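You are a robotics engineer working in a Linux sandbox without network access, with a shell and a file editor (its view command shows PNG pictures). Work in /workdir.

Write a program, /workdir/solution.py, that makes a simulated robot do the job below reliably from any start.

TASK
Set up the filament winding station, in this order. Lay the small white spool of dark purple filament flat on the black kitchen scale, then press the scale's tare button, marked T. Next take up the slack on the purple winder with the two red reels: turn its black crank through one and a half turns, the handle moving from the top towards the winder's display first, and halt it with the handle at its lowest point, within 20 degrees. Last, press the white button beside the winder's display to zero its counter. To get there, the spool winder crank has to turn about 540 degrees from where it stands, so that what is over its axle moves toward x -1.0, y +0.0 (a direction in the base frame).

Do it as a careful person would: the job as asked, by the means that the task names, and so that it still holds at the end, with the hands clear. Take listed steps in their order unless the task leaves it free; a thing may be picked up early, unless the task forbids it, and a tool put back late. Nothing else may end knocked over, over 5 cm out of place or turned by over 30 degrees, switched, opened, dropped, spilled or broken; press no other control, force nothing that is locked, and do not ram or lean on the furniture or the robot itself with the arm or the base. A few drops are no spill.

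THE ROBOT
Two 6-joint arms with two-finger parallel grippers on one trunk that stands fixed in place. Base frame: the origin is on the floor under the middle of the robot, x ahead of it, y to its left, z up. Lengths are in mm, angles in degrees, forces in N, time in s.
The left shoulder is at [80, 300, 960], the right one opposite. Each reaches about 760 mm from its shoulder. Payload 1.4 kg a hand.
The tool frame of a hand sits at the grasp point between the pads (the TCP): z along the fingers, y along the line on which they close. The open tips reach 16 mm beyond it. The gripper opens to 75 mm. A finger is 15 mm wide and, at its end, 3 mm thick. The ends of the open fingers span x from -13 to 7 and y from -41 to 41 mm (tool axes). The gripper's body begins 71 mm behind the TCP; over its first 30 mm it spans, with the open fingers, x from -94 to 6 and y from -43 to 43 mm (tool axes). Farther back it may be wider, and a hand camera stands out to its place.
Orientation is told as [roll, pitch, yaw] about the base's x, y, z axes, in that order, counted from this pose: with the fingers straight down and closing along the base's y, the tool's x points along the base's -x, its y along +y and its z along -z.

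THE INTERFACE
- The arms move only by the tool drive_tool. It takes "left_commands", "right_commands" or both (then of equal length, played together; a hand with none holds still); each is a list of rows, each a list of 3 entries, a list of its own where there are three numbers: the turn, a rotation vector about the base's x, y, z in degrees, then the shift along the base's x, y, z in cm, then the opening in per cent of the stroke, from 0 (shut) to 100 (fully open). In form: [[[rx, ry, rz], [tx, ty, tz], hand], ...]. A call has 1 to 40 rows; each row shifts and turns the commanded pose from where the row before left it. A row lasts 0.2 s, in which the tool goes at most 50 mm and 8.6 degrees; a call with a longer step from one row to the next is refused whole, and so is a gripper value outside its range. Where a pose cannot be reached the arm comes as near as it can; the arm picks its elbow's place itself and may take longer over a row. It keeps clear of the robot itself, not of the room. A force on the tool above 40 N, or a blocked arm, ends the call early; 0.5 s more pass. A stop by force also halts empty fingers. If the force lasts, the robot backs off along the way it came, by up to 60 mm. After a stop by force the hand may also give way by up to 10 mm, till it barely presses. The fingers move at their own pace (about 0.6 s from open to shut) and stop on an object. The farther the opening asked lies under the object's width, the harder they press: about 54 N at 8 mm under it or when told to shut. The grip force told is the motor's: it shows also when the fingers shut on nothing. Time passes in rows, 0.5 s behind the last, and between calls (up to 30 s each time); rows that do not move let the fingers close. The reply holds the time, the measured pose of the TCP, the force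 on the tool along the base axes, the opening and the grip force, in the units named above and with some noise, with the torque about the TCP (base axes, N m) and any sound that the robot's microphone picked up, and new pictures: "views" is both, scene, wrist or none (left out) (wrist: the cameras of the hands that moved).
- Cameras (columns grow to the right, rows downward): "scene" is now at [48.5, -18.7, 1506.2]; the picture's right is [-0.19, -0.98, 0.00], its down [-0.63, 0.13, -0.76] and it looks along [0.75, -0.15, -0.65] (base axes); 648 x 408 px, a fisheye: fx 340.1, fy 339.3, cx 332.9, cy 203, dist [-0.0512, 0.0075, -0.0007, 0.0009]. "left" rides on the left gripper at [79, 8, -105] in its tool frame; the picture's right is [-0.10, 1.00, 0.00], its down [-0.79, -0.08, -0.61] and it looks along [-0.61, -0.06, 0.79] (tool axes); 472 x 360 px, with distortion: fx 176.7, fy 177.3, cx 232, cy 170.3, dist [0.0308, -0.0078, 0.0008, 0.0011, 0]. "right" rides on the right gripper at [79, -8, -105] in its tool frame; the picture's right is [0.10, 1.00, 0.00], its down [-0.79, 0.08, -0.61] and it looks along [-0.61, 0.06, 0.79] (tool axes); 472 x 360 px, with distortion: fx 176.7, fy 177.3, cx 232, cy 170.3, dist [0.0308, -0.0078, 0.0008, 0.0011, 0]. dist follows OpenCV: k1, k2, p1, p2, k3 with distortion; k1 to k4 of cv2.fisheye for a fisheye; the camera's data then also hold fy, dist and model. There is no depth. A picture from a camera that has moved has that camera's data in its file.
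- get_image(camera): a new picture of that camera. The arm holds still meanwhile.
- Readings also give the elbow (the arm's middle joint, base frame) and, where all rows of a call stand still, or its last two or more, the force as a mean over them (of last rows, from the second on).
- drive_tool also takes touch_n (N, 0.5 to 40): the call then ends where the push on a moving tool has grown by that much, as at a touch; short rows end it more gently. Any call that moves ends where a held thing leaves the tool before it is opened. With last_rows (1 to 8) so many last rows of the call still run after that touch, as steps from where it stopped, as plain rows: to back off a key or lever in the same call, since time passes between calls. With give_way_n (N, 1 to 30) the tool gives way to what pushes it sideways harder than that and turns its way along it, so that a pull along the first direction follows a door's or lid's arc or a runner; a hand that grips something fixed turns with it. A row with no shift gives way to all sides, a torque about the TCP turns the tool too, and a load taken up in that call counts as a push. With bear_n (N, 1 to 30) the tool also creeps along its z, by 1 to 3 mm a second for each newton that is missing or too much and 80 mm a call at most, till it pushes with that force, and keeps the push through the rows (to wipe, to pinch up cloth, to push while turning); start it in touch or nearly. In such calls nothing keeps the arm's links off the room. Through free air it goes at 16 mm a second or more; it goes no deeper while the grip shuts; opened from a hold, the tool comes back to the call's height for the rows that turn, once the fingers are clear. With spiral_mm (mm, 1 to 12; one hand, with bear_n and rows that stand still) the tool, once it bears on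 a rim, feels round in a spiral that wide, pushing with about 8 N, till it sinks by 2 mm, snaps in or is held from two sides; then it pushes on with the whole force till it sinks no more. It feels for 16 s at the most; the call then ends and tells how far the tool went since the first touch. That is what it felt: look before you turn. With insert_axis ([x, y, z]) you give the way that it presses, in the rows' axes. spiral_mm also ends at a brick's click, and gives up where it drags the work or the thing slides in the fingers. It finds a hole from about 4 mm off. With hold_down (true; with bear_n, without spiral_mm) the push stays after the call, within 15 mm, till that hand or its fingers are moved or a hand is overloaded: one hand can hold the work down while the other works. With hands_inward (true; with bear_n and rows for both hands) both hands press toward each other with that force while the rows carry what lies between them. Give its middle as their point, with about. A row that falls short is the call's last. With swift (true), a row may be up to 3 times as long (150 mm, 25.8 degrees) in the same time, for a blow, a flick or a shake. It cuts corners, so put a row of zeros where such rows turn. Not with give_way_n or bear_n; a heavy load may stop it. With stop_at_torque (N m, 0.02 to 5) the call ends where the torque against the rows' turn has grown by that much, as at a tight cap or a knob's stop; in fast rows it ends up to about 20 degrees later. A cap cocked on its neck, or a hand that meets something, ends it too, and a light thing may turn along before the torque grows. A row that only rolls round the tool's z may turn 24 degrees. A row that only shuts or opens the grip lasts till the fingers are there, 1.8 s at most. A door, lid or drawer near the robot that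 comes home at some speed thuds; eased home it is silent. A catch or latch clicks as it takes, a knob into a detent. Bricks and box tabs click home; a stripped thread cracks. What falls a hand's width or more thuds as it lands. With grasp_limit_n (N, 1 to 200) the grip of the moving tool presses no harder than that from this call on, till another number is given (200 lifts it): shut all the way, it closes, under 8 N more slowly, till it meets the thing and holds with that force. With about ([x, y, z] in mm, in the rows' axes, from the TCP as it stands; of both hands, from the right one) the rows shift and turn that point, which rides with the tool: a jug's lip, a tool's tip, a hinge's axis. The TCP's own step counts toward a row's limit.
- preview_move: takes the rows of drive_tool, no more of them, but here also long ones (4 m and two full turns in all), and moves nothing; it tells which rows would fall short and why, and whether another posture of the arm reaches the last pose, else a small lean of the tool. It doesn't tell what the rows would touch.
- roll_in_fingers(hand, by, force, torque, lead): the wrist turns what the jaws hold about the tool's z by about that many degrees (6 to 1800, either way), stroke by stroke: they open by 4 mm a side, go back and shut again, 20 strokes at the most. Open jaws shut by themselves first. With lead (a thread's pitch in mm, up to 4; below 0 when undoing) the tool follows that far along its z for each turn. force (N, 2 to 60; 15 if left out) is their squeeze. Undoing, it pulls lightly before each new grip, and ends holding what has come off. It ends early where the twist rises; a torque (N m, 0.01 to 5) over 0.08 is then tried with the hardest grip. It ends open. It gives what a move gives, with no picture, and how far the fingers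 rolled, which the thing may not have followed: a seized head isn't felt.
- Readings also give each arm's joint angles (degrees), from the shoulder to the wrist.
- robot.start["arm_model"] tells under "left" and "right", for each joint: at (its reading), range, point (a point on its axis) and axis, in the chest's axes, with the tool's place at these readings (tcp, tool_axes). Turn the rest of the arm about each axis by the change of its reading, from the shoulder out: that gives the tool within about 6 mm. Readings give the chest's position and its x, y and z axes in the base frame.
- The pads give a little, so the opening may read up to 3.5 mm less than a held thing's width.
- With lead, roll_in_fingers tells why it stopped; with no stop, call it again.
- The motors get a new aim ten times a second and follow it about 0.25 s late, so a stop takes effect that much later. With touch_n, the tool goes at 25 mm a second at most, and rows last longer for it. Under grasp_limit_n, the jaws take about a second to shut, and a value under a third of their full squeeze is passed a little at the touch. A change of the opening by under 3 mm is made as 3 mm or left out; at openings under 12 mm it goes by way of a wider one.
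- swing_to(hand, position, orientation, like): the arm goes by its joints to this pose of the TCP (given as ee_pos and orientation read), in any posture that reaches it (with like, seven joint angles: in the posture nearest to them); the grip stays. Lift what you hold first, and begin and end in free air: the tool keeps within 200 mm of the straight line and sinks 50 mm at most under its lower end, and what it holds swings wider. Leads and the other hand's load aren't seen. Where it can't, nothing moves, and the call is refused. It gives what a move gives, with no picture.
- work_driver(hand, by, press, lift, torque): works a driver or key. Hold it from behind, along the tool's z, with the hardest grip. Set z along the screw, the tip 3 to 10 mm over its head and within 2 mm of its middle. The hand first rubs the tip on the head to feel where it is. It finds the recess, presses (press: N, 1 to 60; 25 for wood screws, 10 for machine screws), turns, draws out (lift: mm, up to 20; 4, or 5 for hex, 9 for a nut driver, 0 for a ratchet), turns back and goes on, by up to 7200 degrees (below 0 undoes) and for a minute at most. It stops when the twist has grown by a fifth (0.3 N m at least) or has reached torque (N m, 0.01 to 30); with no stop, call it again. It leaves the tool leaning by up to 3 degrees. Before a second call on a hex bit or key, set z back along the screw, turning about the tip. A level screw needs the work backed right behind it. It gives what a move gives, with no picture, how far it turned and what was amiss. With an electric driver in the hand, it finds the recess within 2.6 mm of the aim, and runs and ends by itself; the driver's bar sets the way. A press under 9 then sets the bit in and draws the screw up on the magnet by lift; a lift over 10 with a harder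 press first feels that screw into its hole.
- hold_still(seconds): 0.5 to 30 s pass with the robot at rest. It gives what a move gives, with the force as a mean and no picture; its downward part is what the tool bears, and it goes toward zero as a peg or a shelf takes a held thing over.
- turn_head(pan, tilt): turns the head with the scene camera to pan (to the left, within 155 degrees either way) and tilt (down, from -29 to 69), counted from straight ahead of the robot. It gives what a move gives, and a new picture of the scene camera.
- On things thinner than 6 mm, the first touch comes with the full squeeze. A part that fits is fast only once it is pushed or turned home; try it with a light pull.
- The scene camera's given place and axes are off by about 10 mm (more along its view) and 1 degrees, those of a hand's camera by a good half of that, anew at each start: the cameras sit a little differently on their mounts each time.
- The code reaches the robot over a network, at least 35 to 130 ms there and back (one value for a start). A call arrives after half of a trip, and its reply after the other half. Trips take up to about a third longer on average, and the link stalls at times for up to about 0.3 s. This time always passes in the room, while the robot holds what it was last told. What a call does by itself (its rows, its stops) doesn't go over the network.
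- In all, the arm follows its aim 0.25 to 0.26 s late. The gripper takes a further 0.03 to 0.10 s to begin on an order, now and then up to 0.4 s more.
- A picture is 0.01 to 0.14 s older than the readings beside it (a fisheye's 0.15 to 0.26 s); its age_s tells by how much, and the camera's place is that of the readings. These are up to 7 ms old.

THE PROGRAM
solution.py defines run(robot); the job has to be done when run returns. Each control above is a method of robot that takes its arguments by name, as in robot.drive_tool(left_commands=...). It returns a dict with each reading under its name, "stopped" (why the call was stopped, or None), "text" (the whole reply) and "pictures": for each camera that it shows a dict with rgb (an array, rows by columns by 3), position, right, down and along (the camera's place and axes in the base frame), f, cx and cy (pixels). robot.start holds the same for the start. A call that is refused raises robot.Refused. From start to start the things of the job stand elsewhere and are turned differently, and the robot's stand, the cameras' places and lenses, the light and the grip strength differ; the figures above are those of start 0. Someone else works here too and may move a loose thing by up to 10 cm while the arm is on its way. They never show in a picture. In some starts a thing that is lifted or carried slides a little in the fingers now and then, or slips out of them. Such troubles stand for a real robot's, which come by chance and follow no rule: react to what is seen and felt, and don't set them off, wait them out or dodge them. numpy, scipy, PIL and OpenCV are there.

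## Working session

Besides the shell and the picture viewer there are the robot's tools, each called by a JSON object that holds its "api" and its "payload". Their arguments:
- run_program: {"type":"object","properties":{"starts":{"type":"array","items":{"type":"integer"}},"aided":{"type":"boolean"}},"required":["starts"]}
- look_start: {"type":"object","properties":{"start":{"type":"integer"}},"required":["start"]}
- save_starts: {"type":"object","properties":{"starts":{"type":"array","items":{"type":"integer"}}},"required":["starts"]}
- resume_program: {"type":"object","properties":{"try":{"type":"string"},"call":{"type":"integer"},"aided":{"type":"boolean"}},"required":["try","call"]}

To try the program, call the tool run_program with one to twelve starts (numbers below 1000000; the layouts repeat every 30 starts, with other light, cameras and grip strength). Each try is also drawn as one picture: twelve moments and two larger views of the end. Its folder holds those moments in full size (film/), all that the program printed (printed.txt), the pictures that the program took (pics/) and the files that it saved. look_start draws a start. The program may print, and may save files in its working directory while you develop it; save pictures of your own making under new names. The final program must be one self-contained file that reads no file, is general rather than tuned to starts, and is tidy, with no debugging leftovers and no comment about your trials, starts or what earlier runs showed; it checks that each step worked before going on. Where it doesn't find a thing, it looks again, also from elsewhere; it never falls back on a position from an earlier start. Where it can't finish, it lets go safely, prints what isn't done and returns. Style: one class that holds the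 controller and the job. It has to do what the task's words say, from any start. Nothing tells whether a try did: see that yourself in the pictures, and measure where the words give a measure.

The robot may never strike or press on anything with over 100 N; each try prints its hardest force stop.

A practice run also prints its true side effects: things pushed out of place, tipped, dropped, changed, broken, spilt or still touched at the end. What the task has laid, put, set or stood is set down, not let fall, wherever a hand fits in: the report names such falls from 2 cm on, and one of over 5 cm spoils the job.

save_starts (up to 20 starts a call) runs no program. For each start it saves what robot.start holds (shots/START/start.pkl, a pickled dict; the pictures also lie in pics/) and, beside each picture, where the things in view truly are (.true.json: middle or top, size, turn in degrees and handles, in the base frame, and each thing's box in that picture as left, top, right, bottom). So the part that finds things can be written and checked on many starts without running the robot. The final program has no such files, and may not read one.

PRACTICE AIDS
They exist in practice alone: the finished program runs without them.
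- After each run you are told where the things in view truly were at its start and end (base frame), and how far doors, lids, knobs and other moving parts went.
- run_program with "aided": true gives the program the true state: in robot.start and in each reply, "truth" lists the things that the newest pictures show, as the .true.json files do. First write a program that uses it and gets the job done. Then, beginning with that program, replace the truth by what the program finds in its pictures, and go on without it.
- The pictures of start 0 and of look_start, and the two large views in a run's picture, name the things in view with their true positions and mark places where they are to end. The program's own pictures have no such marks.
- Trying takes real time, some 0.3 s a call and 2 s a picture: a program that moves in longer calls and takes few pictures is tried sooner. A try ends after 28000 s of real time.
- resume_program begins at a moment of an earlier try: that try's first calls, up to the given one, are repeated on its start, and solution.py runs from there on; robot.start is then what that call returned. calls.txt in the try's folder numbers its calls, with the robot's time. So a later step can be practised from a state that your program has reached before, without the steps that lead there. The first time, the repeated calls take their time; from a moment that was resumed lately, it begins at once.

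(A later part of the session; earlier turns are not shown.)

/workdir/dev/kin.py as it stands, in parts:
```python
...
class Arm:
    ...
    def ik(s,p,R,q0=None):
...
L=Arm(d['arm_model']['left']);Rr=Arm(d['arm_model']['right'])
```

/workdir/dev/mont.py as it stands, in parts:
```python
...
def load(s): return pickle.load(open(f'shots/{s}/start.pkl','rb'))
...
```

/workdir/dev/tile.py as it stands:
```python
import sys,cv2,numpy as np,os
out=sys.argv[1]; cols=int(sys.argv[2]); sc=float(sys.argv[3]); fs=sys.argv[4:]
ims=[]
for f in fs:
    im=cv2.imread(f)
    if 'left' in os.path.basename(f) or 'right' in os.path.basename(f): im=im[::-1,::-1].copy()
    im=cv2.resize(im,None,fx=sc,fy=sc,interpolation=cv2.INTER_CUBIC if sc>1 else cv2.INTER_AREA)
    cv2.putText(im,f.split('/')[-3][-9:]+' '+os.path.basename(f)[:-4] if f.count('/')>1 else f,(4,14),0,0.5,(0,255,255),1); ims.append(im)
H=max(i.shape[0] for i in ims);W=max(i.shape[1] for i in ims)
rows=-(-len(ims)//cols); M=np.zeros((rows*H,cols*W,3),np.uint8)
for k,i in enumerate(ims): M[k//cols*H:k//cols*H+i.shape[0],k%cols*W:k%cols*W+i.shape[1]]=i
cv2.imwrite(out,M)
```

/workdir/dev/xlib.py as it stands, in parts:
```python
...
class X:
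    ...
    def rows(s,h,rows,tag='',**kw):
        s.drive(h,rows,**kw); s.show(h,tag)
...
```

View /workdir/v/a.png

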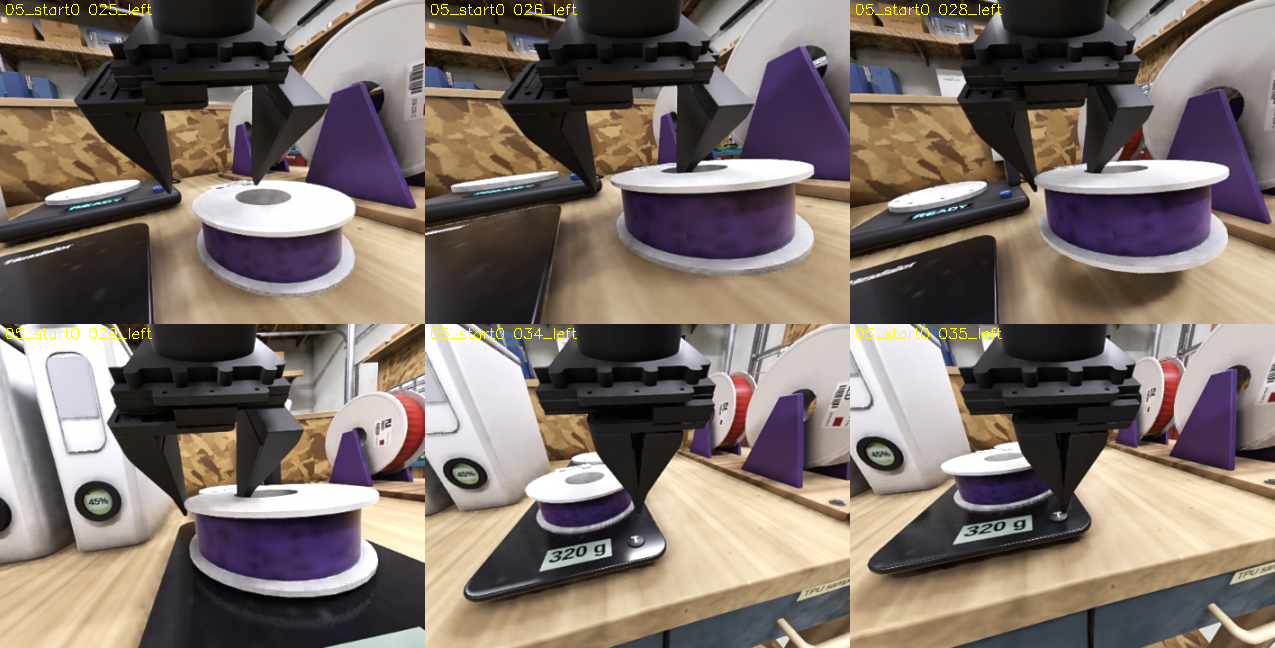

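```bash
cd /workdir; cat > dev/ctl.py <<'E'
import numpy as np, pickle
from scipy.spatial.transform import Rotation
np.set_printoptions(precision=1,suppress=True,linewidth=200)
DOWN = np.diag([-1.0, 1.0, -1.0])
UP = np.array([0.0, 0.0, 1.0])
JOINTS = [0, 1, 3, 4, 5, 6]
STIFFNESS = np.array([80.0, 80.0, 80.0, 10.0, 10.0, 10.0])
DEADBAND = np.array([0.2, 0.65, 0.6, 0.45, 0.37, 0.3])
def rot(axis, deg): return Rotation.from_euler(axis, deg, degrees=True).as_matrix()
def turn_between(a, b): return Rotation.from_matrix(b @ a.T).as_rotvec(degrees=True)
def ori(head, tilt, roll=0): return rot('z', head) @ rot('y', -tilt) @ rot('z', roll) @ DOWN
def crankR(tilt, psi, side=1): return rot('y', -tilt) @ rot('x', psi) @ rot('z', -90*side) @ DOWN
class Halt(Exception): pass
class C:
    def __init__(self, robot):
        self.robot = robot; self.now = robot.start; self.log=[robot.start]; self.T={}
        self.model = {}; self.aim = {}; self.bias = {}; self.grip = {}; self.way={}; self.load={}
        chest = np.array(self.now['chest position']); axes = np.array(self.now['chest axes']).T
        for hand in ('left', 'right'):
            m = robot.start['arm_model'][hand]
            ax = np.array(m['axis'])[JOINTS] @ axes.T
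            self.model[hand] = dict(at=np.array(m['at'])[JOINTS], range=np.array(m['range'])[JOINTS],
                point=np.array(m['point'])[JOINTS] @ axes.T + chest, axis=ax/np.linalg.norm(ax, axis=1)[:, None],
                tcp=axes @ m['tcp'] + chest, frame=Rotation.from_matrix(axes @ np.array(m['tool_axes']).T).as_matrix())
            self.aim[hand] = self.pose(hand); self.bias[hand] = np.zeros(6); self.grip[hand] = 100; self.way[hand]=np.zeros(6); self.load[hand]=np.zeros(3)
        self.note(robot.start)
    def note(self,rep):
        self.now=rep; self.log.append(rep)
        for t in rep.get('truth') or []: self.T[t['name']]=t
        for l in rep['text'].split('\n'):
            k=l.split(':')[0]
            if not any(w in k for w in('clock','ee_pos','orientation','wrist_force','ft_torque','finger_gap','grasp_force','joint angles','elbow','joints allow','chest','head pan','mean force','stops so far')): print('   >>',l)
        return rep
    def pose(self, hand):
        return np.array(self.now[hand+'_ee_pos']), rot('xyz', self.now[hand+'_orientation']) @ DOWN
    def forward(self, hand, q):
        m = self.model[hand]; R, t = np.eye(3), np.zeros(3); pts, axs = [], []
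        turns = Rotation.from_rotvec(m['axis']*np.radians(q-m['at'])[:, None]).as_matrix()
        for point, axis, turn in zip(m['point'], m['axis'], turns):
            pts.append(R @ point + t); axs.append(R @ axis)
            t = t + R @ (point - turn @ point); R = R @ turn
        p = R @ m['tcp'] + t
        return p, R @ m['frame'], np.vstack([np.cross(axs, p-np.array(pts)).T, np.array(axs).T])
    def inverse(self, hand, p, R, q):
        lo, hi = self.model[hand]['range'].T + np.array([[1.5], [-1.5]]); lo[2] = 20
        w = np.array([1, 1, 1, 200, 200, 200.])
        for _ in range(60):
            pp, RR, J = self.forward(hand, q)
            e = w*np.r_[p-pp, np.radians(turn_between(RR, R))]
            if np.linalg.norm(e) < 0.03: break
            J = J*w[:, None]
            dq = np.degrees(np.linalg.solve(J.T@J+25*np.eye(6), J.T@e))
            q = np.clip(q+dq*min(1, 15/np.abs(dq).max()), lo, hi)
        return q, np.linalg.norm(e)
    def joints(self, hand):
        return self.inverse(hand, *self.pose(hand), np.array(self.now[hand+'_joint angles'])[JOINTS])[0]
    def flex(self, hand, q, force):
        return np.degrees(self.forward(hand, q)[2][:3].T @ force/1000/STIFFNESS)
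    def send(self, hand, qs, rest=0, **kw):
        lo, hi = self.model[hand]['range'].T + np.array([[1.], [-1.]]); lo[2] = 19
        p0, R0 = self.aim[hand]; rows = []
        for q in qs:
            p, R, _ = self.forward(hand, np.clip(q, lo, hi))
            rv, d = turn_between(R0, R), p-p0
            n = int(max(1, np.ceil(np.linalg.norm(d)/48), np.ceil(np.linalg.norm(rv)/8.3)))
            rows += [[(rv/n).tolist(), (d/n/10).tolist(), self.grip[hand]]]*n
            p0, R0 = p, R
        rows += [[[0, 0, 0], [0, 0, 0], self.grip[hand]]]*rest
        for i in range(0, len(rows), 40):
            rep=self.robot.drive_tool(**{hand+'_commands': rows[i:i+40]}, **kw); rep['sent']=(hand,rows[i:i+40],kw); self.note(rep)
            if self.now['stopped'] or 'out of reach' in self.now['text']:
                self.aim[hand] = self.pose(hand); return False
        self.aim[hand] = p0, R0
        return True
    def follow(self, hand, poses, forces=None, learn=True, rest=0, **kw):
        q = start = self.joints(hand); qs = []; way = self.way[hand]
        for i, (p, R) in enumerate(poses):
            new, miss = self.inverse(hand, p, R, q)
            if miss > 3: print('   miss',miss,p)
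            way = np.clip(way+(new-q)/0.1, -1, 1); q = new
            extra = DEADBAND*way+self.flex(hand, q, self.load[hand]+(0 if forces is None else forces[i]))
            qs.append(q+extra+self.bias[hand])
        ok = self.send(hand, qs, rest, **kw)
        got = self.joints(hand); moved = np.abs(got-start) > 0.12
        self.way[hand] = np.where(moved,way,self.way[hand])
        if ok and learn:
            self.bias[hand] = np.clip(self.bias[hand]+0.6*(q-got), -3, 3)
        self.qerr=got-q
        return ok
    def line(self, hand, p, R, step=25):
        p0, R0 = self.pose(hand); rv = turn_between(R0, R)
        n = int(max(2, np.ceil(np.linalg.norm(p-p0)/step), np.ceil(np.linalg.norm(rv)/6)))
        return [(p0+(p-p0)*s, Rotation.from_rotvec(rv*s, degrees=True).as_matrix()@R0) for s in np.arange(1, n+1)/n]
    def move(self, hand, p, R, step=25, within=None, grip=None, tag='move', **kw):
        p = np.array(p, float)
        if grip is not None: self.grip[hand] = grip
        for k in range(5):
            ok = self.follow(hand, self.line(hand, p, R, step), **kw)
            self.show(hand,tag,p,R)
            if not ok or within is None or np.linalg.norm(self.pose(hand)[0]-p) < within: break
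        return ok
    def fingers(self,hand,grip,rest=5,**kw):
        self.grip[hand]=grip; self.send(hand,[],rest,**kw); self.show(hand,'fingers')
    def look(self,*cams):
        for c in cams:
            rep=self.robot.get_image(camera=c)
            if 'left_ee_pos' not in rep: rep={**self.now,**rep}
            self.note(rep)
    def show(s,h,tag,p=None,R=None):
        a,A=s.pose(h); e=''
        if p is not None: e=f'err {a-p} {turn_between(R,A)}'
        print(len(s.log)-2,tag,a,e,'F',s.now[h+'_wrist_force'],'gap',s.now[h+'_finger_gap'],s.now[h+'_grasp_force'])
    def save(s): pickle.dump(s.log,open('log.pkl','wb'))
E
cat > solution.py <<'E'
import sys; sys.path.insert(0,'/workdir/dev')
from ctl import *
def run(robot):
    x=C(robot)
    try: job(x,x.T)
    finally: x.save()
def job(x,T):
    H='right'
    piv=np.array(T['spool winder crank']['pivot']); hd=piv+[0,-52,70]
    x.move(H,(400,-300,990),ori(0,5))
    x.move(H,(450,hd[1]-80,1040),ori(0,35))
    tilt=lambda ph:80-12*np.sin(np.radians(ph))
    R=crankR(80,22)
    x.move(H,hd-R[:,2]*100,R); x.look(H,'scene')
    x.move(H,hd-R[:,2]*40,R,within=2); x.look(H)
    x.move(H,hd+R[:,2]*8,R,step=12,within=2); x.look(H)
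    x.fingers(H,0,6,grasp_limit_n=25); x.look(H,'scene')
    def held():
        p,R=x.pose(H); return p-R[:,2]*8
    c=held()-[0,0,70]; phi=0; F=2.5
    for k in range(24):
        goal=min(phi+30,540); p0=held()
        at=lambda a:70*np.array([-np.sin(np.radians(a)),0,np.cos(np.radians(a))])
        off=p0-c-at(phi)
        poses=[];forces=[]
        for a in np.linspace(phi,goal,6)[1:]:
            R=crankR(tilt(a),22); poses.append((c+at(a)+0.6*off+R[:,2]*8,R)); forces.append(F*at(a+90)/70)
        x.follow(H,poses,forces,learn=False,views='wrist' if k%3==0 else 'none')
        d=held()-c; a=np.degrees(np.arctan2(-d[0],d[2])); phi+=(a-phi+180)%360-180
        F=np.clip(F+0.08*(goal-phi),0,9)
        t=T['spool winder crank']
        print('goal %.0f phi %.0f true %.0f F %.1f r %.1f'%(goal,phi,t['now'],F,np.hypot(d[0],d[2])),'held-true',held()-t['handles'][0],x.qerr,x.now['right_wrist_force'],x.now['right_ft_torque'],x.now['right_finger_gap'])
        if phi>535: break
    x.follow(H,[x.pose(H)],learn=False)
    x.fingers(H,100); x.look(H)
    x.move(H,x.pose(H)[0]-R[:,2]*70+[0,0,10],R); x.look(H,'scene')
    print('     crank',T['spool winder crank']['now'])
    b=piv+[-148,25,-86]
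    x.move(H,(piv[0]-130,piv[1]-100,1000),ori(5,45),grip=0)
    R=ori(np.degrees(np.arctan2(b[1]+300,b[0]-60)),12); tip=np.array([3,0,16])
    x.move(H,b+[0,0,70]-R@tip,R); x.look(H)
    x.move(H,b+[0,0,25]-R@tip,R,within=1.5); x.look(H)
    x.move(H,b+[0,0,8]-R@tip,R,within=1.5,step=6); x.look(H)
    for f in (0,2,4,6,8):
        x.follow(H,[(b-R@tip,R)]*2,[-UP*f]*2,learn=False,views='wrist'); x.show(H,f'press {f}',b-R@tip,R); print(T['spool winder zero button']['now'])
    x.follow(H,[(b-R@tip,R)]*2,[-UP*4,-UP*0],learn=False)
    x.move(H,b+[0,0,70]-R@tip,R); x.look(H,'scene')
E
```

```text
(no output)
```

{"api": "run_program", "payload": {"starts": [0], "aided": true}}

```text
start 0: the program ran to its end; ended at 87 s after 63 calls; force stops 1, the hardest at 40 N; side effects: none; picture: runs/007_start0/film.png
truly, at the start (base frame, mm): part-used spool middle [652.0, 107.0, 881.0], turned 89.0 degrees; kitchen scale pan top [638.0, 300.0, 878.0], turned -90.0 degrees; kitchen scale tare button middle [534.0, 245.0, 879.0], slid to -0.0 (shut 0.0, open 2.0); spool winder crank middle [650.0, -86.0, 993.0], turned to 0.0 degrees (shut 0.0, open 360.0); spool winder zero button middle [502.0, -125.0, 900.0], slid to -0.0 (shut 0.0, open 3.0); kitchen scale middle [620.0, 300.0, 869.0], turned -90.0 degrees; drying bench third drawer middle [680.0, 446.0, 733.0], slid to 0.0 (shut 0.0, open 330.0); printed knob middle [650.0, 630.0, 874.0], turned 0.0 degrees; drying bench fourth drawer middle [680.0, 19.0, 733.0], slid to 0.0 (shut 0.0, open 330.0)
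truly, at the end (base frame, mm): part-used spool middle [652.0, 107.0, 881.0], turned 89.0 degrees; kitchen scale pan top [638.0, 300.0, 878.0], turned -90.0 degrees; kitchen scale tare button middle [534.0, 245.0, 879.0], slid to -0.0 (shut 0.0, open 2.0); spool winder crank middle [651.0, -86.0, 987.0], turned to 551.6 degrees (shut 0.0, open 360.0); kitchen scale middle [620.0, 300.0, 869.0], turned -90.0 degrees; drying bench fourth drawer middle [680.0, 19.0, 733.0], slid to 0.0 (shut 0.0, open 330.0); drying bench third drawer middle [680.0, 446.0, 733.0], slid to 0.0 (shut 0.0, open 330.0); printed knob middle [650.0, 630.0, 874.0], turned 0.0 degrees; spool winder feed reel middle [890.0, -80.0, 990.0], turned to 347.5 degrees (shut 0.0, open 360.0)
truly, parts that move: kitchen scale tare button slides from 0 (shut) to 2 (open) mm: -0 at the start, -0 to -0 on the way, -0 at the end; spool winder crank turns from 0 (shut) to 360 (open) degrees: 0 at the start, 0 to 568.5 on the way, 551.6 at the end; spool winder zero button slides from 0 (shut) to 3 (open) mm: -0 at the start, -0 to -0 on the way, -0 at the end; drying bench third drawer slides from 0 (shut) to 330 (open) mm: 0 at the start, 0 to 0 on the way, 0 at the end; drying bench fourth drawer slides from 0 (shut) to 330 (open) mm: 0 at the start, 0 to 0 on the way, 0 at the end; spool winder feed reel turns from 0 (shut) to 360 (open) degrees: 0 at the start, 0 to 358.1 on the way, 347.5 at the end; turntable scanner start button slides from 0 (shut) to 3 (open) mm: -0 at the start, -0 to -0 on the way, -0 at the end
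en
   >> taken
     crank 515.8
40 move [ 519.2 -251.  1006.2] err [-0.8 -1.   6.2] [-0.2  0.2  0.4] F [-1.0, -0.8, -2.4] gap 0.0 12.7
   miss 79.01306043013356 [ 501.6 -125.1  990.3]
41 move [ 516.3 -128.7  984.6] err [14.7 -3.6 -5.7] [ 1.2 -4.3 -2. ] F [-11.9, -7.3, 9.6] gap 0.0 14.8
   >> taken
43 move [ 491.5 -132.4  965.1] err [-10.1  -7.3  19.8] [-1.   0.4 -1.4] F [-3.5, -4.3, 11.4] gap 0.0 12.9
44 move [ 475.4 -136.9  951.2] err [-26.2 -11.8   5.9] [-3.1  5.3  0.1] F [-10.6, -5.6, 9.9] gap 0.0 13.1
45 move [ 461.7 -139.3  930.1] err [-39.9 -14.2 -15.2] [-4.4 11.2  0.5] F [-15.7, -8.3, 2.6] gap 0.0 13.0
46 move [ 462.  -138.5  932.1] err [-39.6 -13.4 -13.2] [-3.7 11.   0.3] F [-15.8, -7.1, -3.5] gap 0.0 13.3
47 move [ 464.1 -138.4  939. ] err [-37.5 -13.3  -6.3] [-3.3  9.9  0.1] F [-8.7, -4.5, -0.4] gap 0.0 12.7
   >> taken
49 move [ 466.3 -137.4  934.4] err [-35.3 -12.3   6.1] [-2.6  7.8  0.1] F [3.7, 0.9, 7.6] gap 0.0 12.7
50 move [ 465.6 -137.8  930.8] err [-36.  -12.7   2.5] [-3.   8.3  0.1] F [-6.8, -3.0, 5.3] gap 0.0 13.0
51 move [ 465.2 -138.6  930.2] err [-36.4 -13.5   1.9] [-3.4  8.8  0.1] F [-4.0, -2.6, 5.7] gap 0.0 13.2
52 move [ 465.6 -139.   930.1] err [-36.  -13.9   1.8] [-3.1  8.4  0.1] F [-1.1, -0.5, 2.5] gap 0.0 13.1
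53 move [ 465.4 -138.9  931.5] err [-36.2 -13.8   3.2] [-3.7  8.7  0.2] F [-4.5, -1.9, 5.3] gap 0.0 12.6
   >> taken
55 press 0 [ 465.5 -138.9  923.9] err [-36.1 -13.8   3.6] [-3.1  8.1  0. ] F [-10.8, -4.3, 0.1] gap 0.0 13.1
-0.0
56 press 2 [ 465.6 -139.6  919.7] err [-36.  -14.5  -0.6] [-3.2  8.4  0. ] F [-12.9, -4.1, 3.4] gap 0.0 13.4
-0.0
   >> the right forearm leant on something, up to 5 N
57 press 4 [ 464.8 -139.3  916.8] err [-36.8 -14.2  -3.5] [-3.5  8.9  0. ] F [-19.2, -7.5, 0.0] gap 0.0 12.9
-0.0
   >> the right forearm leant on something, up to 4 N
58 press 6 [ 464.8 -139.5  917.1] err [-36.8 -14.4  -3.2] [-3.4  8.9  0. ] F [-9.8, -3.1, 2.8] gap 0.0 13.2
-0.0
   >> the right forearm leant on something, up to 7 N
59 press 8 [ 464.9 -139.7  916.4] err [-36.7 -14.6  -3.9] [-3.5  8.8  0. ] F [-14.8, -6.4, 2.3] gap 0.0 13.1
-0.0
   miss 35.11135589239441 [ 492.4 -128.6  972.6]
   miss 79.01306043013219 [ 501.6 -125.1  990.3]
   >> stopped in row 5 (right hand): the force on the tool passed its limit at 40 N (the readings are from after the stop); the commanded pose is now the measured one
61 move [ 463.7 -140.2  946.9] err [-37.9 -15.1 -43.4] [-3.2  9.8 -0.2] F [4.4, 1.6, 2.1] gap 0.0 12.9
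   >> taken
   >> taken
```

```bash
cd /workdir; cut -c1-210 $(ls -d runs/*/ | tail -1)printed.txt | head -42
```

```text
1 move [ 399.1 -300.1  989.8] err [-0.9 -0.1 -0.2] [ 0.2  0.2 -0.3] F [4.8, 1.0, -0.9] gap 75.0 0.0
2 move [ 449.6 -282.6 1040.8] err [-0.4 -0.6  0.8] [-0.3 -0.1 -0.1] F [-0.1, -1.9, -1.3] gap 75.0 0.1
3 move [ 558.8 -238.1 1073.4] err [ 0.1  1.4 -2.7] [ 0.1  0.2 -0.1] F [0.3, -0.3, 1.3] gap 75.0 0.0
   >> taken
   >> taken
6 move [ 614.  -217.9 1068.4] err [ 0.5 -0.9  2. ] [-0.1 -0.3  0.2] F [-6.0, -0.5, 0.2] gap 75.0 0.1
7 move [ 613.3 -217.3 1066.1] err [-0.2 -0.3 -0.3] [-0.1  0.2  0.2] F [1.4, -0.3, 1.7] gap 75.0 0.1
   >> taken
9 move [ 656.8 -199.7 1058.7] err [-0.5 -0.7 -0. ] [ 0.1 -0.1 -0. ] F [-10.0, -1.2, -0.5] gap 75.0 0.0
   >> taken
11 fingers [ 656.9 -199.4 1058.7]  F [-5.4, -0.1, -0.5] gap 22.5 25.6
   >> taken
   >> taken
goal 30 phi 25 true 22 F 2.9 r 72.8 held-true [-4.7 -8.2  0.7] [ 0.2  0.  -0.1 -1.9  1.4 -1.2] [8.4, 0.9, 0.2] [-0.27, -0.16, -0.14] 23.2
goal 55 phi 42 true 40 F 3.9 r 74.2 held-true [-5.5 -9.6  0.7] [ 0.2  0.3 -0.7 -3.5  1.4 -1.1] [12.6, 1.4, 1.6] [-0.25, -0.24, -0.02] 23.5
goal 72 phi 59 true 57 F 4.9 r 72.7 held-true [ -4.  -10.   -1.1] [-0.  -0.1 -0.3 -3.7  0.5 -1.2] [1.1, 1.8, 4.6] [-0.17, -0.23, -0.05] 23.0
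goal 89 phi 66 true 62 F 6.9 r 72.0 held-true [-3.9 -9.9 -3.2] [-0.2 -1.2 -0.8 -3.9 -0.3 -1.1] [-3.3, 0.6, 10.0] [-0.31, -0.25, -0.13] 23.0
goal 96 phi 99 true 96 F 6.6 r 69.3 held-true [  1.1 -10.   -3.3] [ 0.   0.8  0.1 -1.4  0.5 -1.4] [1.6, 0.6, 5.5] [-0.15, -0.24, 0.12] 22.8
goal 129 phi 130 true 125 F 6.5 r 67.7 held-true [  5.9 -11.   -3.7] [ 0.1  0.3  0.  -1.3  1.1 -1.2] [-7.5, -0.7, 5.1] [-0.11, -0.33, 0.02] 22.1
goal 160 phi 163 true 154 F 6.3 r 69.0 held-true [ 10.3 -11.8  -3. ] [ 0.   0.3 -0.1 -0.8  1.  -1.1] [-9.4, 1.0, 2.5] [-0.13, -0.21, 0.0] 21.2
goal 193 phi 195 true 183 F 6.1 r 73.1 held-true [ 15.1 -12.   -0.7] [ 0.   0.4 -0.4  0.2  1.  -1.3] [-7.4, 1.0, -0.5] [-0.12, -0.25, 0.08] 20.5
goal 225 phi 220 true 207 F 6.5 r 78.7 held-true [ 18.  -11.6   1.6] [ 0.1  0.6  0.1  0.2  0.9 -1.4] [-11.3, -0.4, 0.8] [-0.03, -0.51, 0.02] 20.5
   >> stopped in row 5 (right hand): the arm was blocked (hand on something outside); the commanded pose is now the measured one
goal 250 phi 235 true 225 F 7.7 r 86.5 held-true [ 21.4 -11.1   0.4] [ 0.3  1.   0.3  1.8  1.9 -1.7] [-0.7, 0.1, 0.2] [-0.14, 0.12, -0.06] 19.6
   >> stopped in row 6 (right hand): the arm was blocked (hand on something outside); the commanded pose is now the measured one
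goal 265 phi 245 true 237 F 9.0 r 90.3 held-true [ 23.5 -11.6   0.9] [ 0.4  1.2  0.   3.1  2.7 -1.9] [-1.4, -0.6, 0.2] [0.06, -0.08, -0.1] 19.8
   >> stopped in row 7 (right hand): the arm was blocked (hand on something outside); the commanded pose is now the measured one
goal 275 phi 296 true 300 F 7.4 r 93.5 held-true [ 23.  -11.2   5.2] [-0.  -0.1 -2.9 -4.9  0.3 -1.4] [0.4, 0.8, 0.4] [-0.02, 0.02, -0.07] 19.3
goal 326 phi 324 true 343 F 7.5 r 85.1 held-true [29.1 -6.4  2.2] [-0.  -0.   0.2 -2.  -1.6 -1.1] [9.3, -0.6, -0.3] [-0.12, -0.42, -0.05] 18.4
goal 354 phi 349 true 372 F 7.9 r 66.6 held-true [26.8 -6.1 -2.5] [-0.   0.9  0.4 -0.4 -0.4 -1.1] [14.3, -0.9, 0.5] [-0.18, -0.25, -0.03] 18.9
goal 379 phi 389 true 401 F 7.1 r 53.3 held-true [19.8 -6.4 -6.3] [ 0.2  0.6  1.3  0.3  0.8 -1.1] [9.8, -0.1, 0.9] [-0.08, -0.28, -0.05] 19.8
goal 419 phi 443 true 439 F 5.2 r 56.2 held-true [12.8 -8.6 -7.1] [ 0.2  1.3  0.8  0.6  1.4 -1.3] [13.7, 2.3, 0.5] [-0.18, 0.02, 0.31] 20.5
goal 473 phi 463 true 454 F 6.0 r 54.5 held-true [ 16.5 -10.7  -8.4] [-0.2 -1.   0.2 -2.7  0.5 -1.2] [-4.2, -0.3, 7.8] [-0.4, -0.08, 0.1] 20.2
goal 493 phi 496 true 478 F 5.7 r 58.0 held-true [ 21.3 -11.2  -8.8] [-0.1 -0.3 -0.1 -0.4  0.5 -1.1] [-7.9, -0.2, 4.1] [-0.15, -0.3, -0.07] 19.6
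goal 526 phi 529 true 506 F 5.5 r 65.8 held-true [ 26.5 -11.2  -6.7] [-0.1 -0.1  0.2  0.   0.5 -1. ] [-8.5, 0.7, -0.3] [-0.1, -0.09, 0.06] 19.1
goal 540 phi 539 true 516 F 5.5 r 68.8 held-true [ 27.9 -11.3  -4.8] [-0.1 -0.2  0.6 -0.5  0.4 -1. ] [-8.2, -0.3, 2.5] [-0.24, -0.15, -0.04] 18.6
35 fingers [ 656.3 -202.2  922.2]  F [-2.6, 0.2, 0.6] gap 75.0 0.0
   >> taken
37 move [ 590.  -227.6  946. ] err [-2.4  0.8  2.5] [ 0.4 -0.3  0.4] F [4.8, 0.7, -3.2] gap 75.0 0.1
   >> taken
   >> taken
     crank 515.8
```

```bash
cd /workdir; ls runs/007_start0/pics/*right.png | xargs -n1 basename | tr '\n' ' '; f=($(ls runs/007_start0/pics/*right.png)); python3 dev/tile.py v/a.png 3 0.9 ${f[1]} ${f[2]} ${f[4]} ${f[8]} ${f[12]} ${f[13]}
sed -i "s/'stops so far')/'stops so far','taken')/" dev/ctl.py
cat > solution.py <<'E'
import sys; sys.path.insert(0,'/workdir/dev')
from ctl import *
def run(robot):
    x=C(robot)
    try: job(x,x.T)
    finally: x.save()
def job(x,T):
    H='right'
    piv=np.array(T['spool winder crank']['pivot']); hd=piv+[0,-50,70]
    x.move(H,(400,-300,990),ori(0,5))
    x.move(H,(450,hd[1]-80,1040),ori(0,35))
    tilt=lambda ph:80-12*np.sin(np.radians(ph))
    at=lambda a:70*np.array([-np.sin(np.radians(a)),0,np.cos(np.radians(a))])
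    D=14;c=piv+[0,-50,0]
    def held():
        p,R=x.pose(H); return p-R[:,2]*D
    for N,end in ((8,720),(4,1440)):
        phi=T['spool winder crank']['now']; R=crankR(tilt(phi),20); hd=c+at(phi)
        x.move(H,hd-R[:,2]*50,R,within=2)
        x.move(H,hd+R[:,2]*D,R,step=12,within=2)
        x.fingers(H,0,8,grasp_limit_n=N)
        F=2.5
        for k in range(30):
            goal=min(phi+45,end)
            poses=[];forces=[]
            for a in np.linspace(phi,goal,9)[1:]:
                R=crankR(tilt(a),20); poses.append((c+at(a)+R[:,2]*D,R)); forces.append(F*at(a+90)/70)
            x.follow(H,poses,forces,learn=False)
            d=held()-c; a=np.degrees(np.arctan2(-d[0],d[2])); phi+=(a-phi+180)%360-180
            F=np.clip(F+0.06*(goal-phi),0,9)
            t=T['spool winder crank']
            print('goal %.0f phi %.0f true %.0f F %.1f r %.1f'%(goal,phi,t['now'],F,np.hypot(d[0],d[2])),'h-t',held()-t['handles'][0],x.now['right_wrist_force'],x.now['right_finger_gap'],x.now['right_grasp_force'])
            if phi>end-5: break
        x.follow(H,[x.pose(H)],learn=False)
        x.fingers(H,100)
        x.move(H,x.pose(H)[0]-R[:,2]*70,R); x.look('scene')
        print('     crank',T['spool winder crank']['now'])
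E
```

```text
000_right.png 005_right.png 009_right.png 011_right.png 014_right.png 016_right.png 020_right.png 023_right.png 027_right.png 032_right.png 036_right.png 040_right.png 045_right.png 047_right.png 052_right.png 059_right.png 066_right.png 067_right.png 068_right.png 070_right.png 071_right.png 072_right.png 076_right.png 
```

View /workdir/v/a.png

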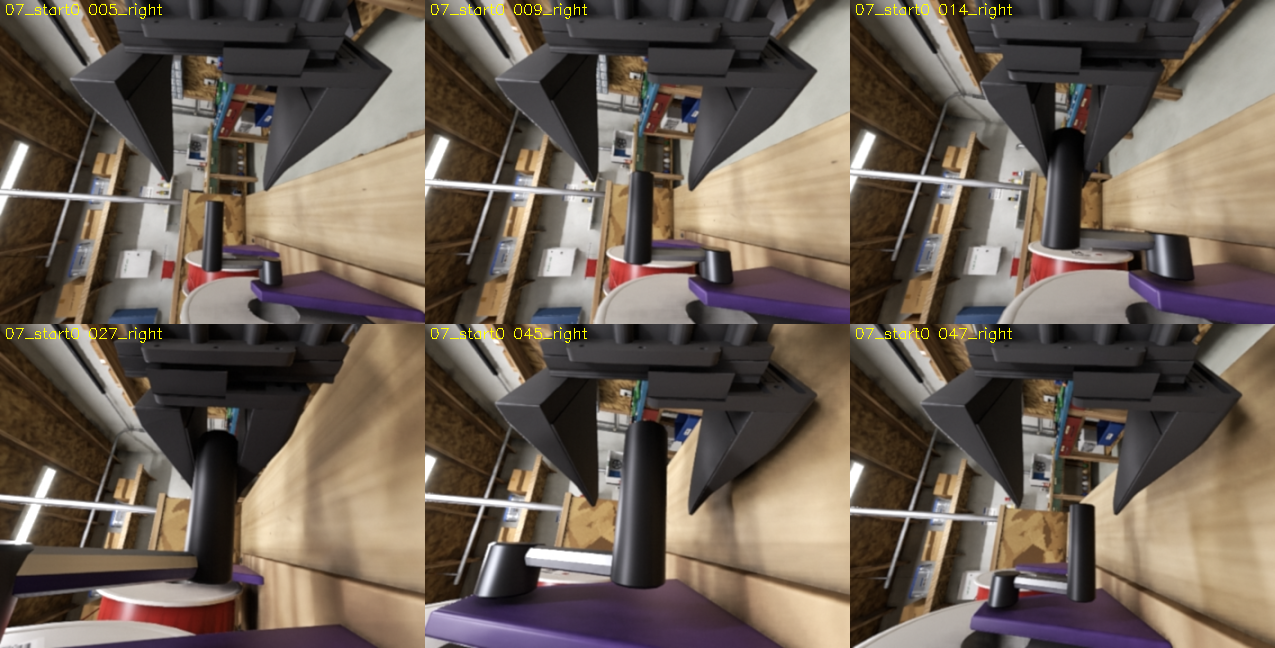

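{"api": "run_program", "payload": {"starts": [4], "aided": true}}

```text
start 4: the program ran to its end; ended at 125 s after 57 calls; force stops 0; side effects: none; picture: runs/008_start4/film.png
truly, at the start (base frame, mm): part-used spool middle [624.0, 91.0, 881.0], turned 77.0 degrees; kitchen scale pan top [688.0, 300.0, 878.0], turned -90.0 degrees; spool winder crank middle [700.0, -86.0, 993.0], turned to 0.0 degrees (shut 0.0, open 360.0); spool winder zero button middle [552.0, -125.0, 900.0], slid to -0.0 (shut 0.0, open 3.0); kitchen scale middle [670.0, 300.0, 869.0], turned -90.0 degrees; model turret middle [600.0, 630.0, 883.0], turned 0.0 degrees; drying bench third drawer middle [730.0, 446.0, 733.0], slid to 0.0 (shut 0.0, open 330.0); printed knob middle [700.0, 630.0, 874.0], turned 0.0 degrees
truly, at the end (base frame, mm): part-used spool middle [624.0, 91.0, 881.0], turned 77.0 degrees; kitchen scale pan top [688.0, 300.0, 878.0], turned -90.0 degrees; spool winder crank middle [700.0, -86.0, 993.0], turned to 1447.5 degrees (shut 0.0, open 360.0); kitchen scale middle [670.0, 300.0, 869.0], turned -90.0 degrees; spool winder feed reel middle [940.0, -80.0, 990.0], turned to 911.9 degrees (shut 0.0, open 360.0); model turret middle [600.0, 630.0, 883.0], turned 0.0 degrees; drying bench third drawer middle [730.0, 446.0, 733.0], slid to 0.0 (shut 0.0, open 330.0); drying bench fourth drawer middle [730.0, 19.0, 733.0], slid to 0.0 (shut 0.0, open 330.0); printed knob middle [700.0, 630.0, 874.0], turned 0.0 degrees
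truly, parts that move: spool winder crank turns from 0 (shut) to 360 (open) degrees: 0 at the start, 0 to 1447.5 on the way, 1447.5 at the end; spool winder zero button slides from 0 (shut) to 3 (open) mm: -0 at the start, -0 to -0 on the way, -0 at the end; drying bench third drawer slides from 0 (shut) to 330 (open) mm: 0 at the start, 0 to 0 on the way, 0 at the end; spool winder feed reel turns from 0 (shut) to 360 (open) degrees: 0 at the start, 0 to 911.9 on the way, 911.9 at the end; drying bench fourth drawer slides from 0 (shut) to 330 (open) mm: 0 at the start, 0 to 0 on the way, 0 at the end; turntable scanner start button slides from 0 (shut) to 3 (open) mm: -0 at the start, -0 to -0 on the way, -0 at the end
e [ 708.3 -195.5 1059.2] err [ 0.9 -0.3  1.9] [ 0.  -0.4 -0.1] F [-2.9, -0.4, 1.5] gap 74.5 0.0
33 move [ 706.9 -194.8 1055.4] err [-0.5  0.4 -1.9] [ 0.1  0.7 -0. ] F [6.3, -0.5, 1.9] gap 74.5 0.0
34 move [ 707.7 -196.8 1056.2] err [ 0.3 -1.6 -1.1] [-0.  -0.  -0.3] F [1.3, 1.0, 0.9] gap 74.5 0.1
35 fingers [ 708.4 -197.9 1060.1]  F [-2.3, 0.1, 0.2] gap 22.7 5.6
goal 770 phi 764 true 763 F 2.8 r 74.8 h-t [-4.7 -4.6  3.1] [5.9, -0.4, 2.8] 23.6 7.1
goal 809 phi 810 true 810 F 2.8 r 70.9 h-t [-0.9 -6.6  0.6] [1.7, -0.1, 4.7] 23.2 5.3
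goal 855 phi 852 true 850 F 2.9 r 67.4 h-t [ 4.1 -6.6 -0.4] [-5.3, -0.6, 2.0] 22.3 5.5
   >> stopped in row 8 (right hand): the held thing left the tool; the commanded pose is now the measured one
goal 897 phi 891 true 879 F 3.3 r 66.7 h-t [14.9 -6.4 -0.9] [0.4, 0.3, 0.5] 20.3 5.7
goal 936 phi 933 true 917 F 3.5 r 76.5 h-t [21.3 -7.5  2.6] [-12.3, -0.3, -0.6] 19.6 3.1
goal 978 phi 954 true 938 F 4.9 r 83.8 h-t [24.9 -6.5  5.8] [-6.8, 0.1, -6.2] 19.6 2.4
goal 999 phi 961 true 947 F 7.2 r 81.4 h-t [20.4 -9.6  8.9] [11.6, 0.7, -12.5] 20.0 3.8
goal 1006 phi 1023 true 1018 F 6.2 r 80.4 h-t [ 5.8 -8.2 10.2] [17.5, -0.1, -6.3] 21.8 7.0
goal 1068 phi 1069 true 1070 F 6.1 r 74.5 h-t [ 2.3 -5.9  4.1] [10.7, -1.3, 0.1] 22.3 6.5
goal 1114 phi 1116 true 1114 F 6.0 r 72.4 h-t [-2.4 -5.4  0.7] [-0.7, -2.1, 5.5] 23.2 7.7
goal 1161 phi 1184 true 1185 F 4.6 r 73.1 h-t [-2.9 -6.8  0.3] [3.6, 0.1, 6.5] 22.9 5.7
goal 1229 phi 1232 true 1231 F 4.4 r 68.8 h-t [  2.2 -10.2  -0. ] [-5.4, 0.8, 3.9] 22.3 3.1
   >> stopped in row 6 (right hand): the held thing left the tool; the commanded pose is now the measured one
goal 1277 phi 1266 true 1255 F 5.1 r 69.6 h-t [14.9 -9.5  0.9] [0.0, 0.3, 0.7] 20.5 6.0
goal 1311 phi 1305 true 1290 F 5.5 r 78.3 h-t [20.2 -9.7  5.5] [-10.6, 0.4, -2.1] 20.0 2.7
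   >> stopped in row 8 (right hand): the arm was blocked (hand on something outside); the commanded pose is now the measured one
goal 1350 phi 1318 true 1306 F 7.4 r 84.8 h-t [ 21.2 -10.4   3.5] [-0.8, 0.0, 0.1] 19.1 18.9
goal 1363 phi 1382 true 1379 F 6.2 r 83.7 h-t [10.  -7.7 10.4] [16.0, -0.1, -5.8] 21.2 9.0
goal 1427 phi 1430 true 1437 F 6.1 r 74.9 h-t [10.  -4.3  3.8] [10.0, -1.6, -3.2] 21.2 7.5
goal 1440 phi 1441 true 1447 F 6.0 r 71.7 h-t [ 8.  -4.8  2.7] [9.4, -1.5, -0.4] 21.4 7.1
55 fingers [ 711.2 -197.  1056.4]  F [4.0, -1.0, -1.2] gap 75.1 0.0
56 move [ 646.5 -221.7 1066.6] err [ 0.1 -0.8 -1.2] [0.1 0.2 0.5] F [9.2, 0.8, -0.4] gap 75.1 0.0
     crank 1447.5
```

```bash
cd /workdir; cut -c1-150 runs/008_start4/printed.txt | sed -n 5,32p
```

```text
5 move [ 712.7 -195.6 1059.1] err [-0.3 -0.4  1.4] [-0.1 -0.3 -0. ] F [-7.0, -0.9, 0.0] gap 75.1 0.0
6 fingers [ 714.  -195.6 1060.4]  F [-4.4, 0.0, 1.1] gap 22.9 9.6
goal 45 phi 37 true 35 F 3.0 r 75.5 h-t [-5.5 -4.9  3.3] [9.1, -0.5, 4.1] 23.2 22.9
goal 82 phi 87 true 86 F 2.7 r 68.6 h-t [ 1.5 -5.6 -1.3] [0.4, -0.1, 4.2] 22.7 5.8
goal 132 phi 133 true 128 F 2.6 r 65.9 h-t [ 6.4 -7.3 -1.6] [-5.5, -0.6, 3.0] 22.1 5.2
goal 178 phi 179 true 166 F 2.6 r 68.7 h-t [15.9 -7.6 -0.7] [-12.5, -0.3, 3.3] 20.5 5.4
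goal 224 phi 217 true 201 F 3.0 r 77.7 h-t [21.9 -5.7  3. ] [-14.0, 0.1, 0.5] 19.6 5.0
goal 262 phi 236 true 220 F 4.6 r 83.3 h-t [23.7 -5.7  6.9] [4.9, -0.2, -9.1] 18.9 4.0
goal 281 phi 240 true 225 F 7.0 r 81.4 h-t [21.5 -7.9  9.4] [26.6, 1.7, -15.4] 19.4 5.9
goal 285 phi 247 true 233 F 9.0 r 79.4 h-t [16.9 -9.8 10.5] [20.8, 2.1, -14.8] 20.0 10.6
   >> stopped in row 8 (right hand): the held thing left the tool; the commanded pose is now the measured one
goal 292 phi 320 true 327 F 7.3 r 92.6 h-t [21.9 -4.5 11.7] [-3.6, -0.9, 0.2] 19.4 3.0
goal 365 phi 365 true 378 F 7.3 r 66.0 h-t [15.6 -4.  -1.3] [10.3, -1.5, 1.1] 20.2 10.6
goal 410 phi 445 true 443 F 5.2 r 61.5 h-t [ 7.7 -3.7 -4. ] [8.4, -0.3, 1.1] 21.1 8.2
goal 490 phi 494 true 487 F 4.9 r 65.0 h-t [ 9.5 -8.6 -3.4] [-5.8, 0.9, 5.0] 21.2 10.3
goal 539 phi 542 true 529 F 4.7 r 69.3 h-t [16.  -9.  -0.2] [-9.9, 0.2, 1.9] 20.5 5.6
goal 587 phi 583 true 567 F 5.0 r 78.7 h-t [22.8 -8.2  5.5] [-10.2, -0.8, -3.3] 19.6 3.7
   >> stopped in row 8 (right hand): the arm was blocked (hand on something outside); the commanded pose is now the measured one
goal 628 phi 597 true 586 F 6.8 r 85.8 h-t [22.3 -7.9  2.8] [2.7, -0.1, 0.0] 19.4 4.4
goal 642 phi 667 true 665 F 5.4 r 84.2 h-t [10.6 -7.  10.2] [11.7, 0.1, -5.4] 21.2 7.6
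goal 712 phi 712 true 717 F 5.4 r 74.2 h-t [ 6.5 -5.   3.5] [12.9, -0.5, 0.4] 21.6 10.4
goal 720 phi 720 true 724 F 5.4 r 72.5 h-t [ 5.2 -5.2  2.5] [7.5, -2.0, 0.0] 21.8 10.4
26 fingers [ 712.  -194.8 1060. ]  F [2.6, -1.2, -0.7] gap 74.5 0.0
27 move [ 649.  -219.1 1074.6] err [ 1.8 -0.4  3.2] [ 0.4 -0.6  0.1] F [7.7, 0.5, -0.3] gap 74.5 0.0
     crank 724.5
29 move [ 648.1 -217.  1068.9] err [-0.3  0.1  0.2] [ 0.1 -0.1  0.1] F [3.8, -0.1, -2.2] gap 74.5 0.1
30 move [ 707.4 -194.  1062. ] err [-0.   1.2  4.7] [ 0.4 -0.5 -0.2] F [-12.8, -0.1, -1.6] gap 74.5 0.0
31 move [ 706.9 -195.2 1059.7] err [-0.5  0.   2.4] [-0.1 -0.   0.3] F [-8.6, -0.2, 0.1] gap 74.5 0.0
```

```bash
cd /workdir/dev; cat > reach3.py <<'E'
from kin import *
from xlib import crankR
for c in [(677,-9),(659,-29),(679,35),(652,107),(533,72),(730,60),(760,0),(688,300),(638,200)]:
    c=np.array([*c,893. if c[1]<200 else 935]); h0=np.degrees(np.arctan2(c[1]-300,c[0]-60)); out=[]
    for h in (h0,h0+10,h0+20,h0+30,0):
        for tilt in range(20,80):
            R=ori(h,tilt); q,e=L.ik(c+47*R[:,1],R)
            if e<1 and q[2]>30: break
        out.append(tilt)
    print(c,round(h0),out)
for piv in [(700,-150),(710,-150),(650,-250)]:
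  for psi in (20,23):
    res=[]
    for phi in range(0,360,30):
        h=np.array([piv[0]-70*np.sin(np.radians(phi)),piv[1]-48,990+70*np.cos(np.radians(phi))]); ok=[]
        for tilt in range(20,131,3):
            R=crankR(tilt,psi); q,e=Rr.ik(h+R[:,2]*4,R,[0,30,70,0,90,90])
            if e<1 and q[2]>28 and abs(q[5])<114 and abs(q[3])<84: ok.append(tilt)
        res.append((min(ok),max(ok)) if ok else None)
    print(piv,psi,res)
E
python3 reach3.py
```

```text
[677.  -9. 893.] -27 [56, 54, 53, 54, 53]
[659. -29. 893.] -29 [54, 52, 51, 52, 52]
[679.  35. 893.] -23 [51, 49, 49, 49, 49]
[652. 107. 893.] -18 [39, 37, 36, 36, 36]
[533.  72. 893.] -26 [20, 20, 20, 20, 20]
[730.  60. 893.] -20 [62, 60, 59, 60, 59]
[760.   0. 893.] -23 [79, 78, 78, 79, 78]
[688 300 935] 0 [44, 42, 41, 41, 44]
[638 200 935] -10 [34, 33, 32, 31, 33]
(700, -150) 20 [(53, 125), (41, 116), (32, 110), (26, 104), (26, 101), (29, 104), (38, 110), (50, 125), (59, 119), (68, 119), (68, 125), (62, 128)]
(700, -150) 23 [(53, 128), (44, 119), (32, 110), (26, 107), (26, 104), (29, 104), (38, 113), (50, 125), (62, 119), (68, 116), (68, 122), (62, 128)]
(710, -150) 20 [(56, 128), (44, 119), (35, 113), (29, 107), (26, 104), (32, 107), (41, 113), (53, 122), (65, 116), (71, 113), (71, 119), (65, 128)]
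(710, -150) 23 [(56, 128), (44, 119), (35, 113), (29, 107), (26, 104), (32, 107), (41, 116), (53, 122), (65, 113), (74, 110), (74, 119), (65, 128)]
(650, -250) 20 [(44, 116), (35, 110), (26, 104), (20, 98), (20, 98), (20, 98), (29, 101), (38, 107), (47, 116), (53, 128), (53, 125), (50, 119)]
(650, -250) 23 [(44, 116), (35, 110), (26, 104), (20, 101), (20, 98), (20, 98), (29, 101), (38, 110), (47, 119), (53, 128), (56, 128), (53, 122)]
```

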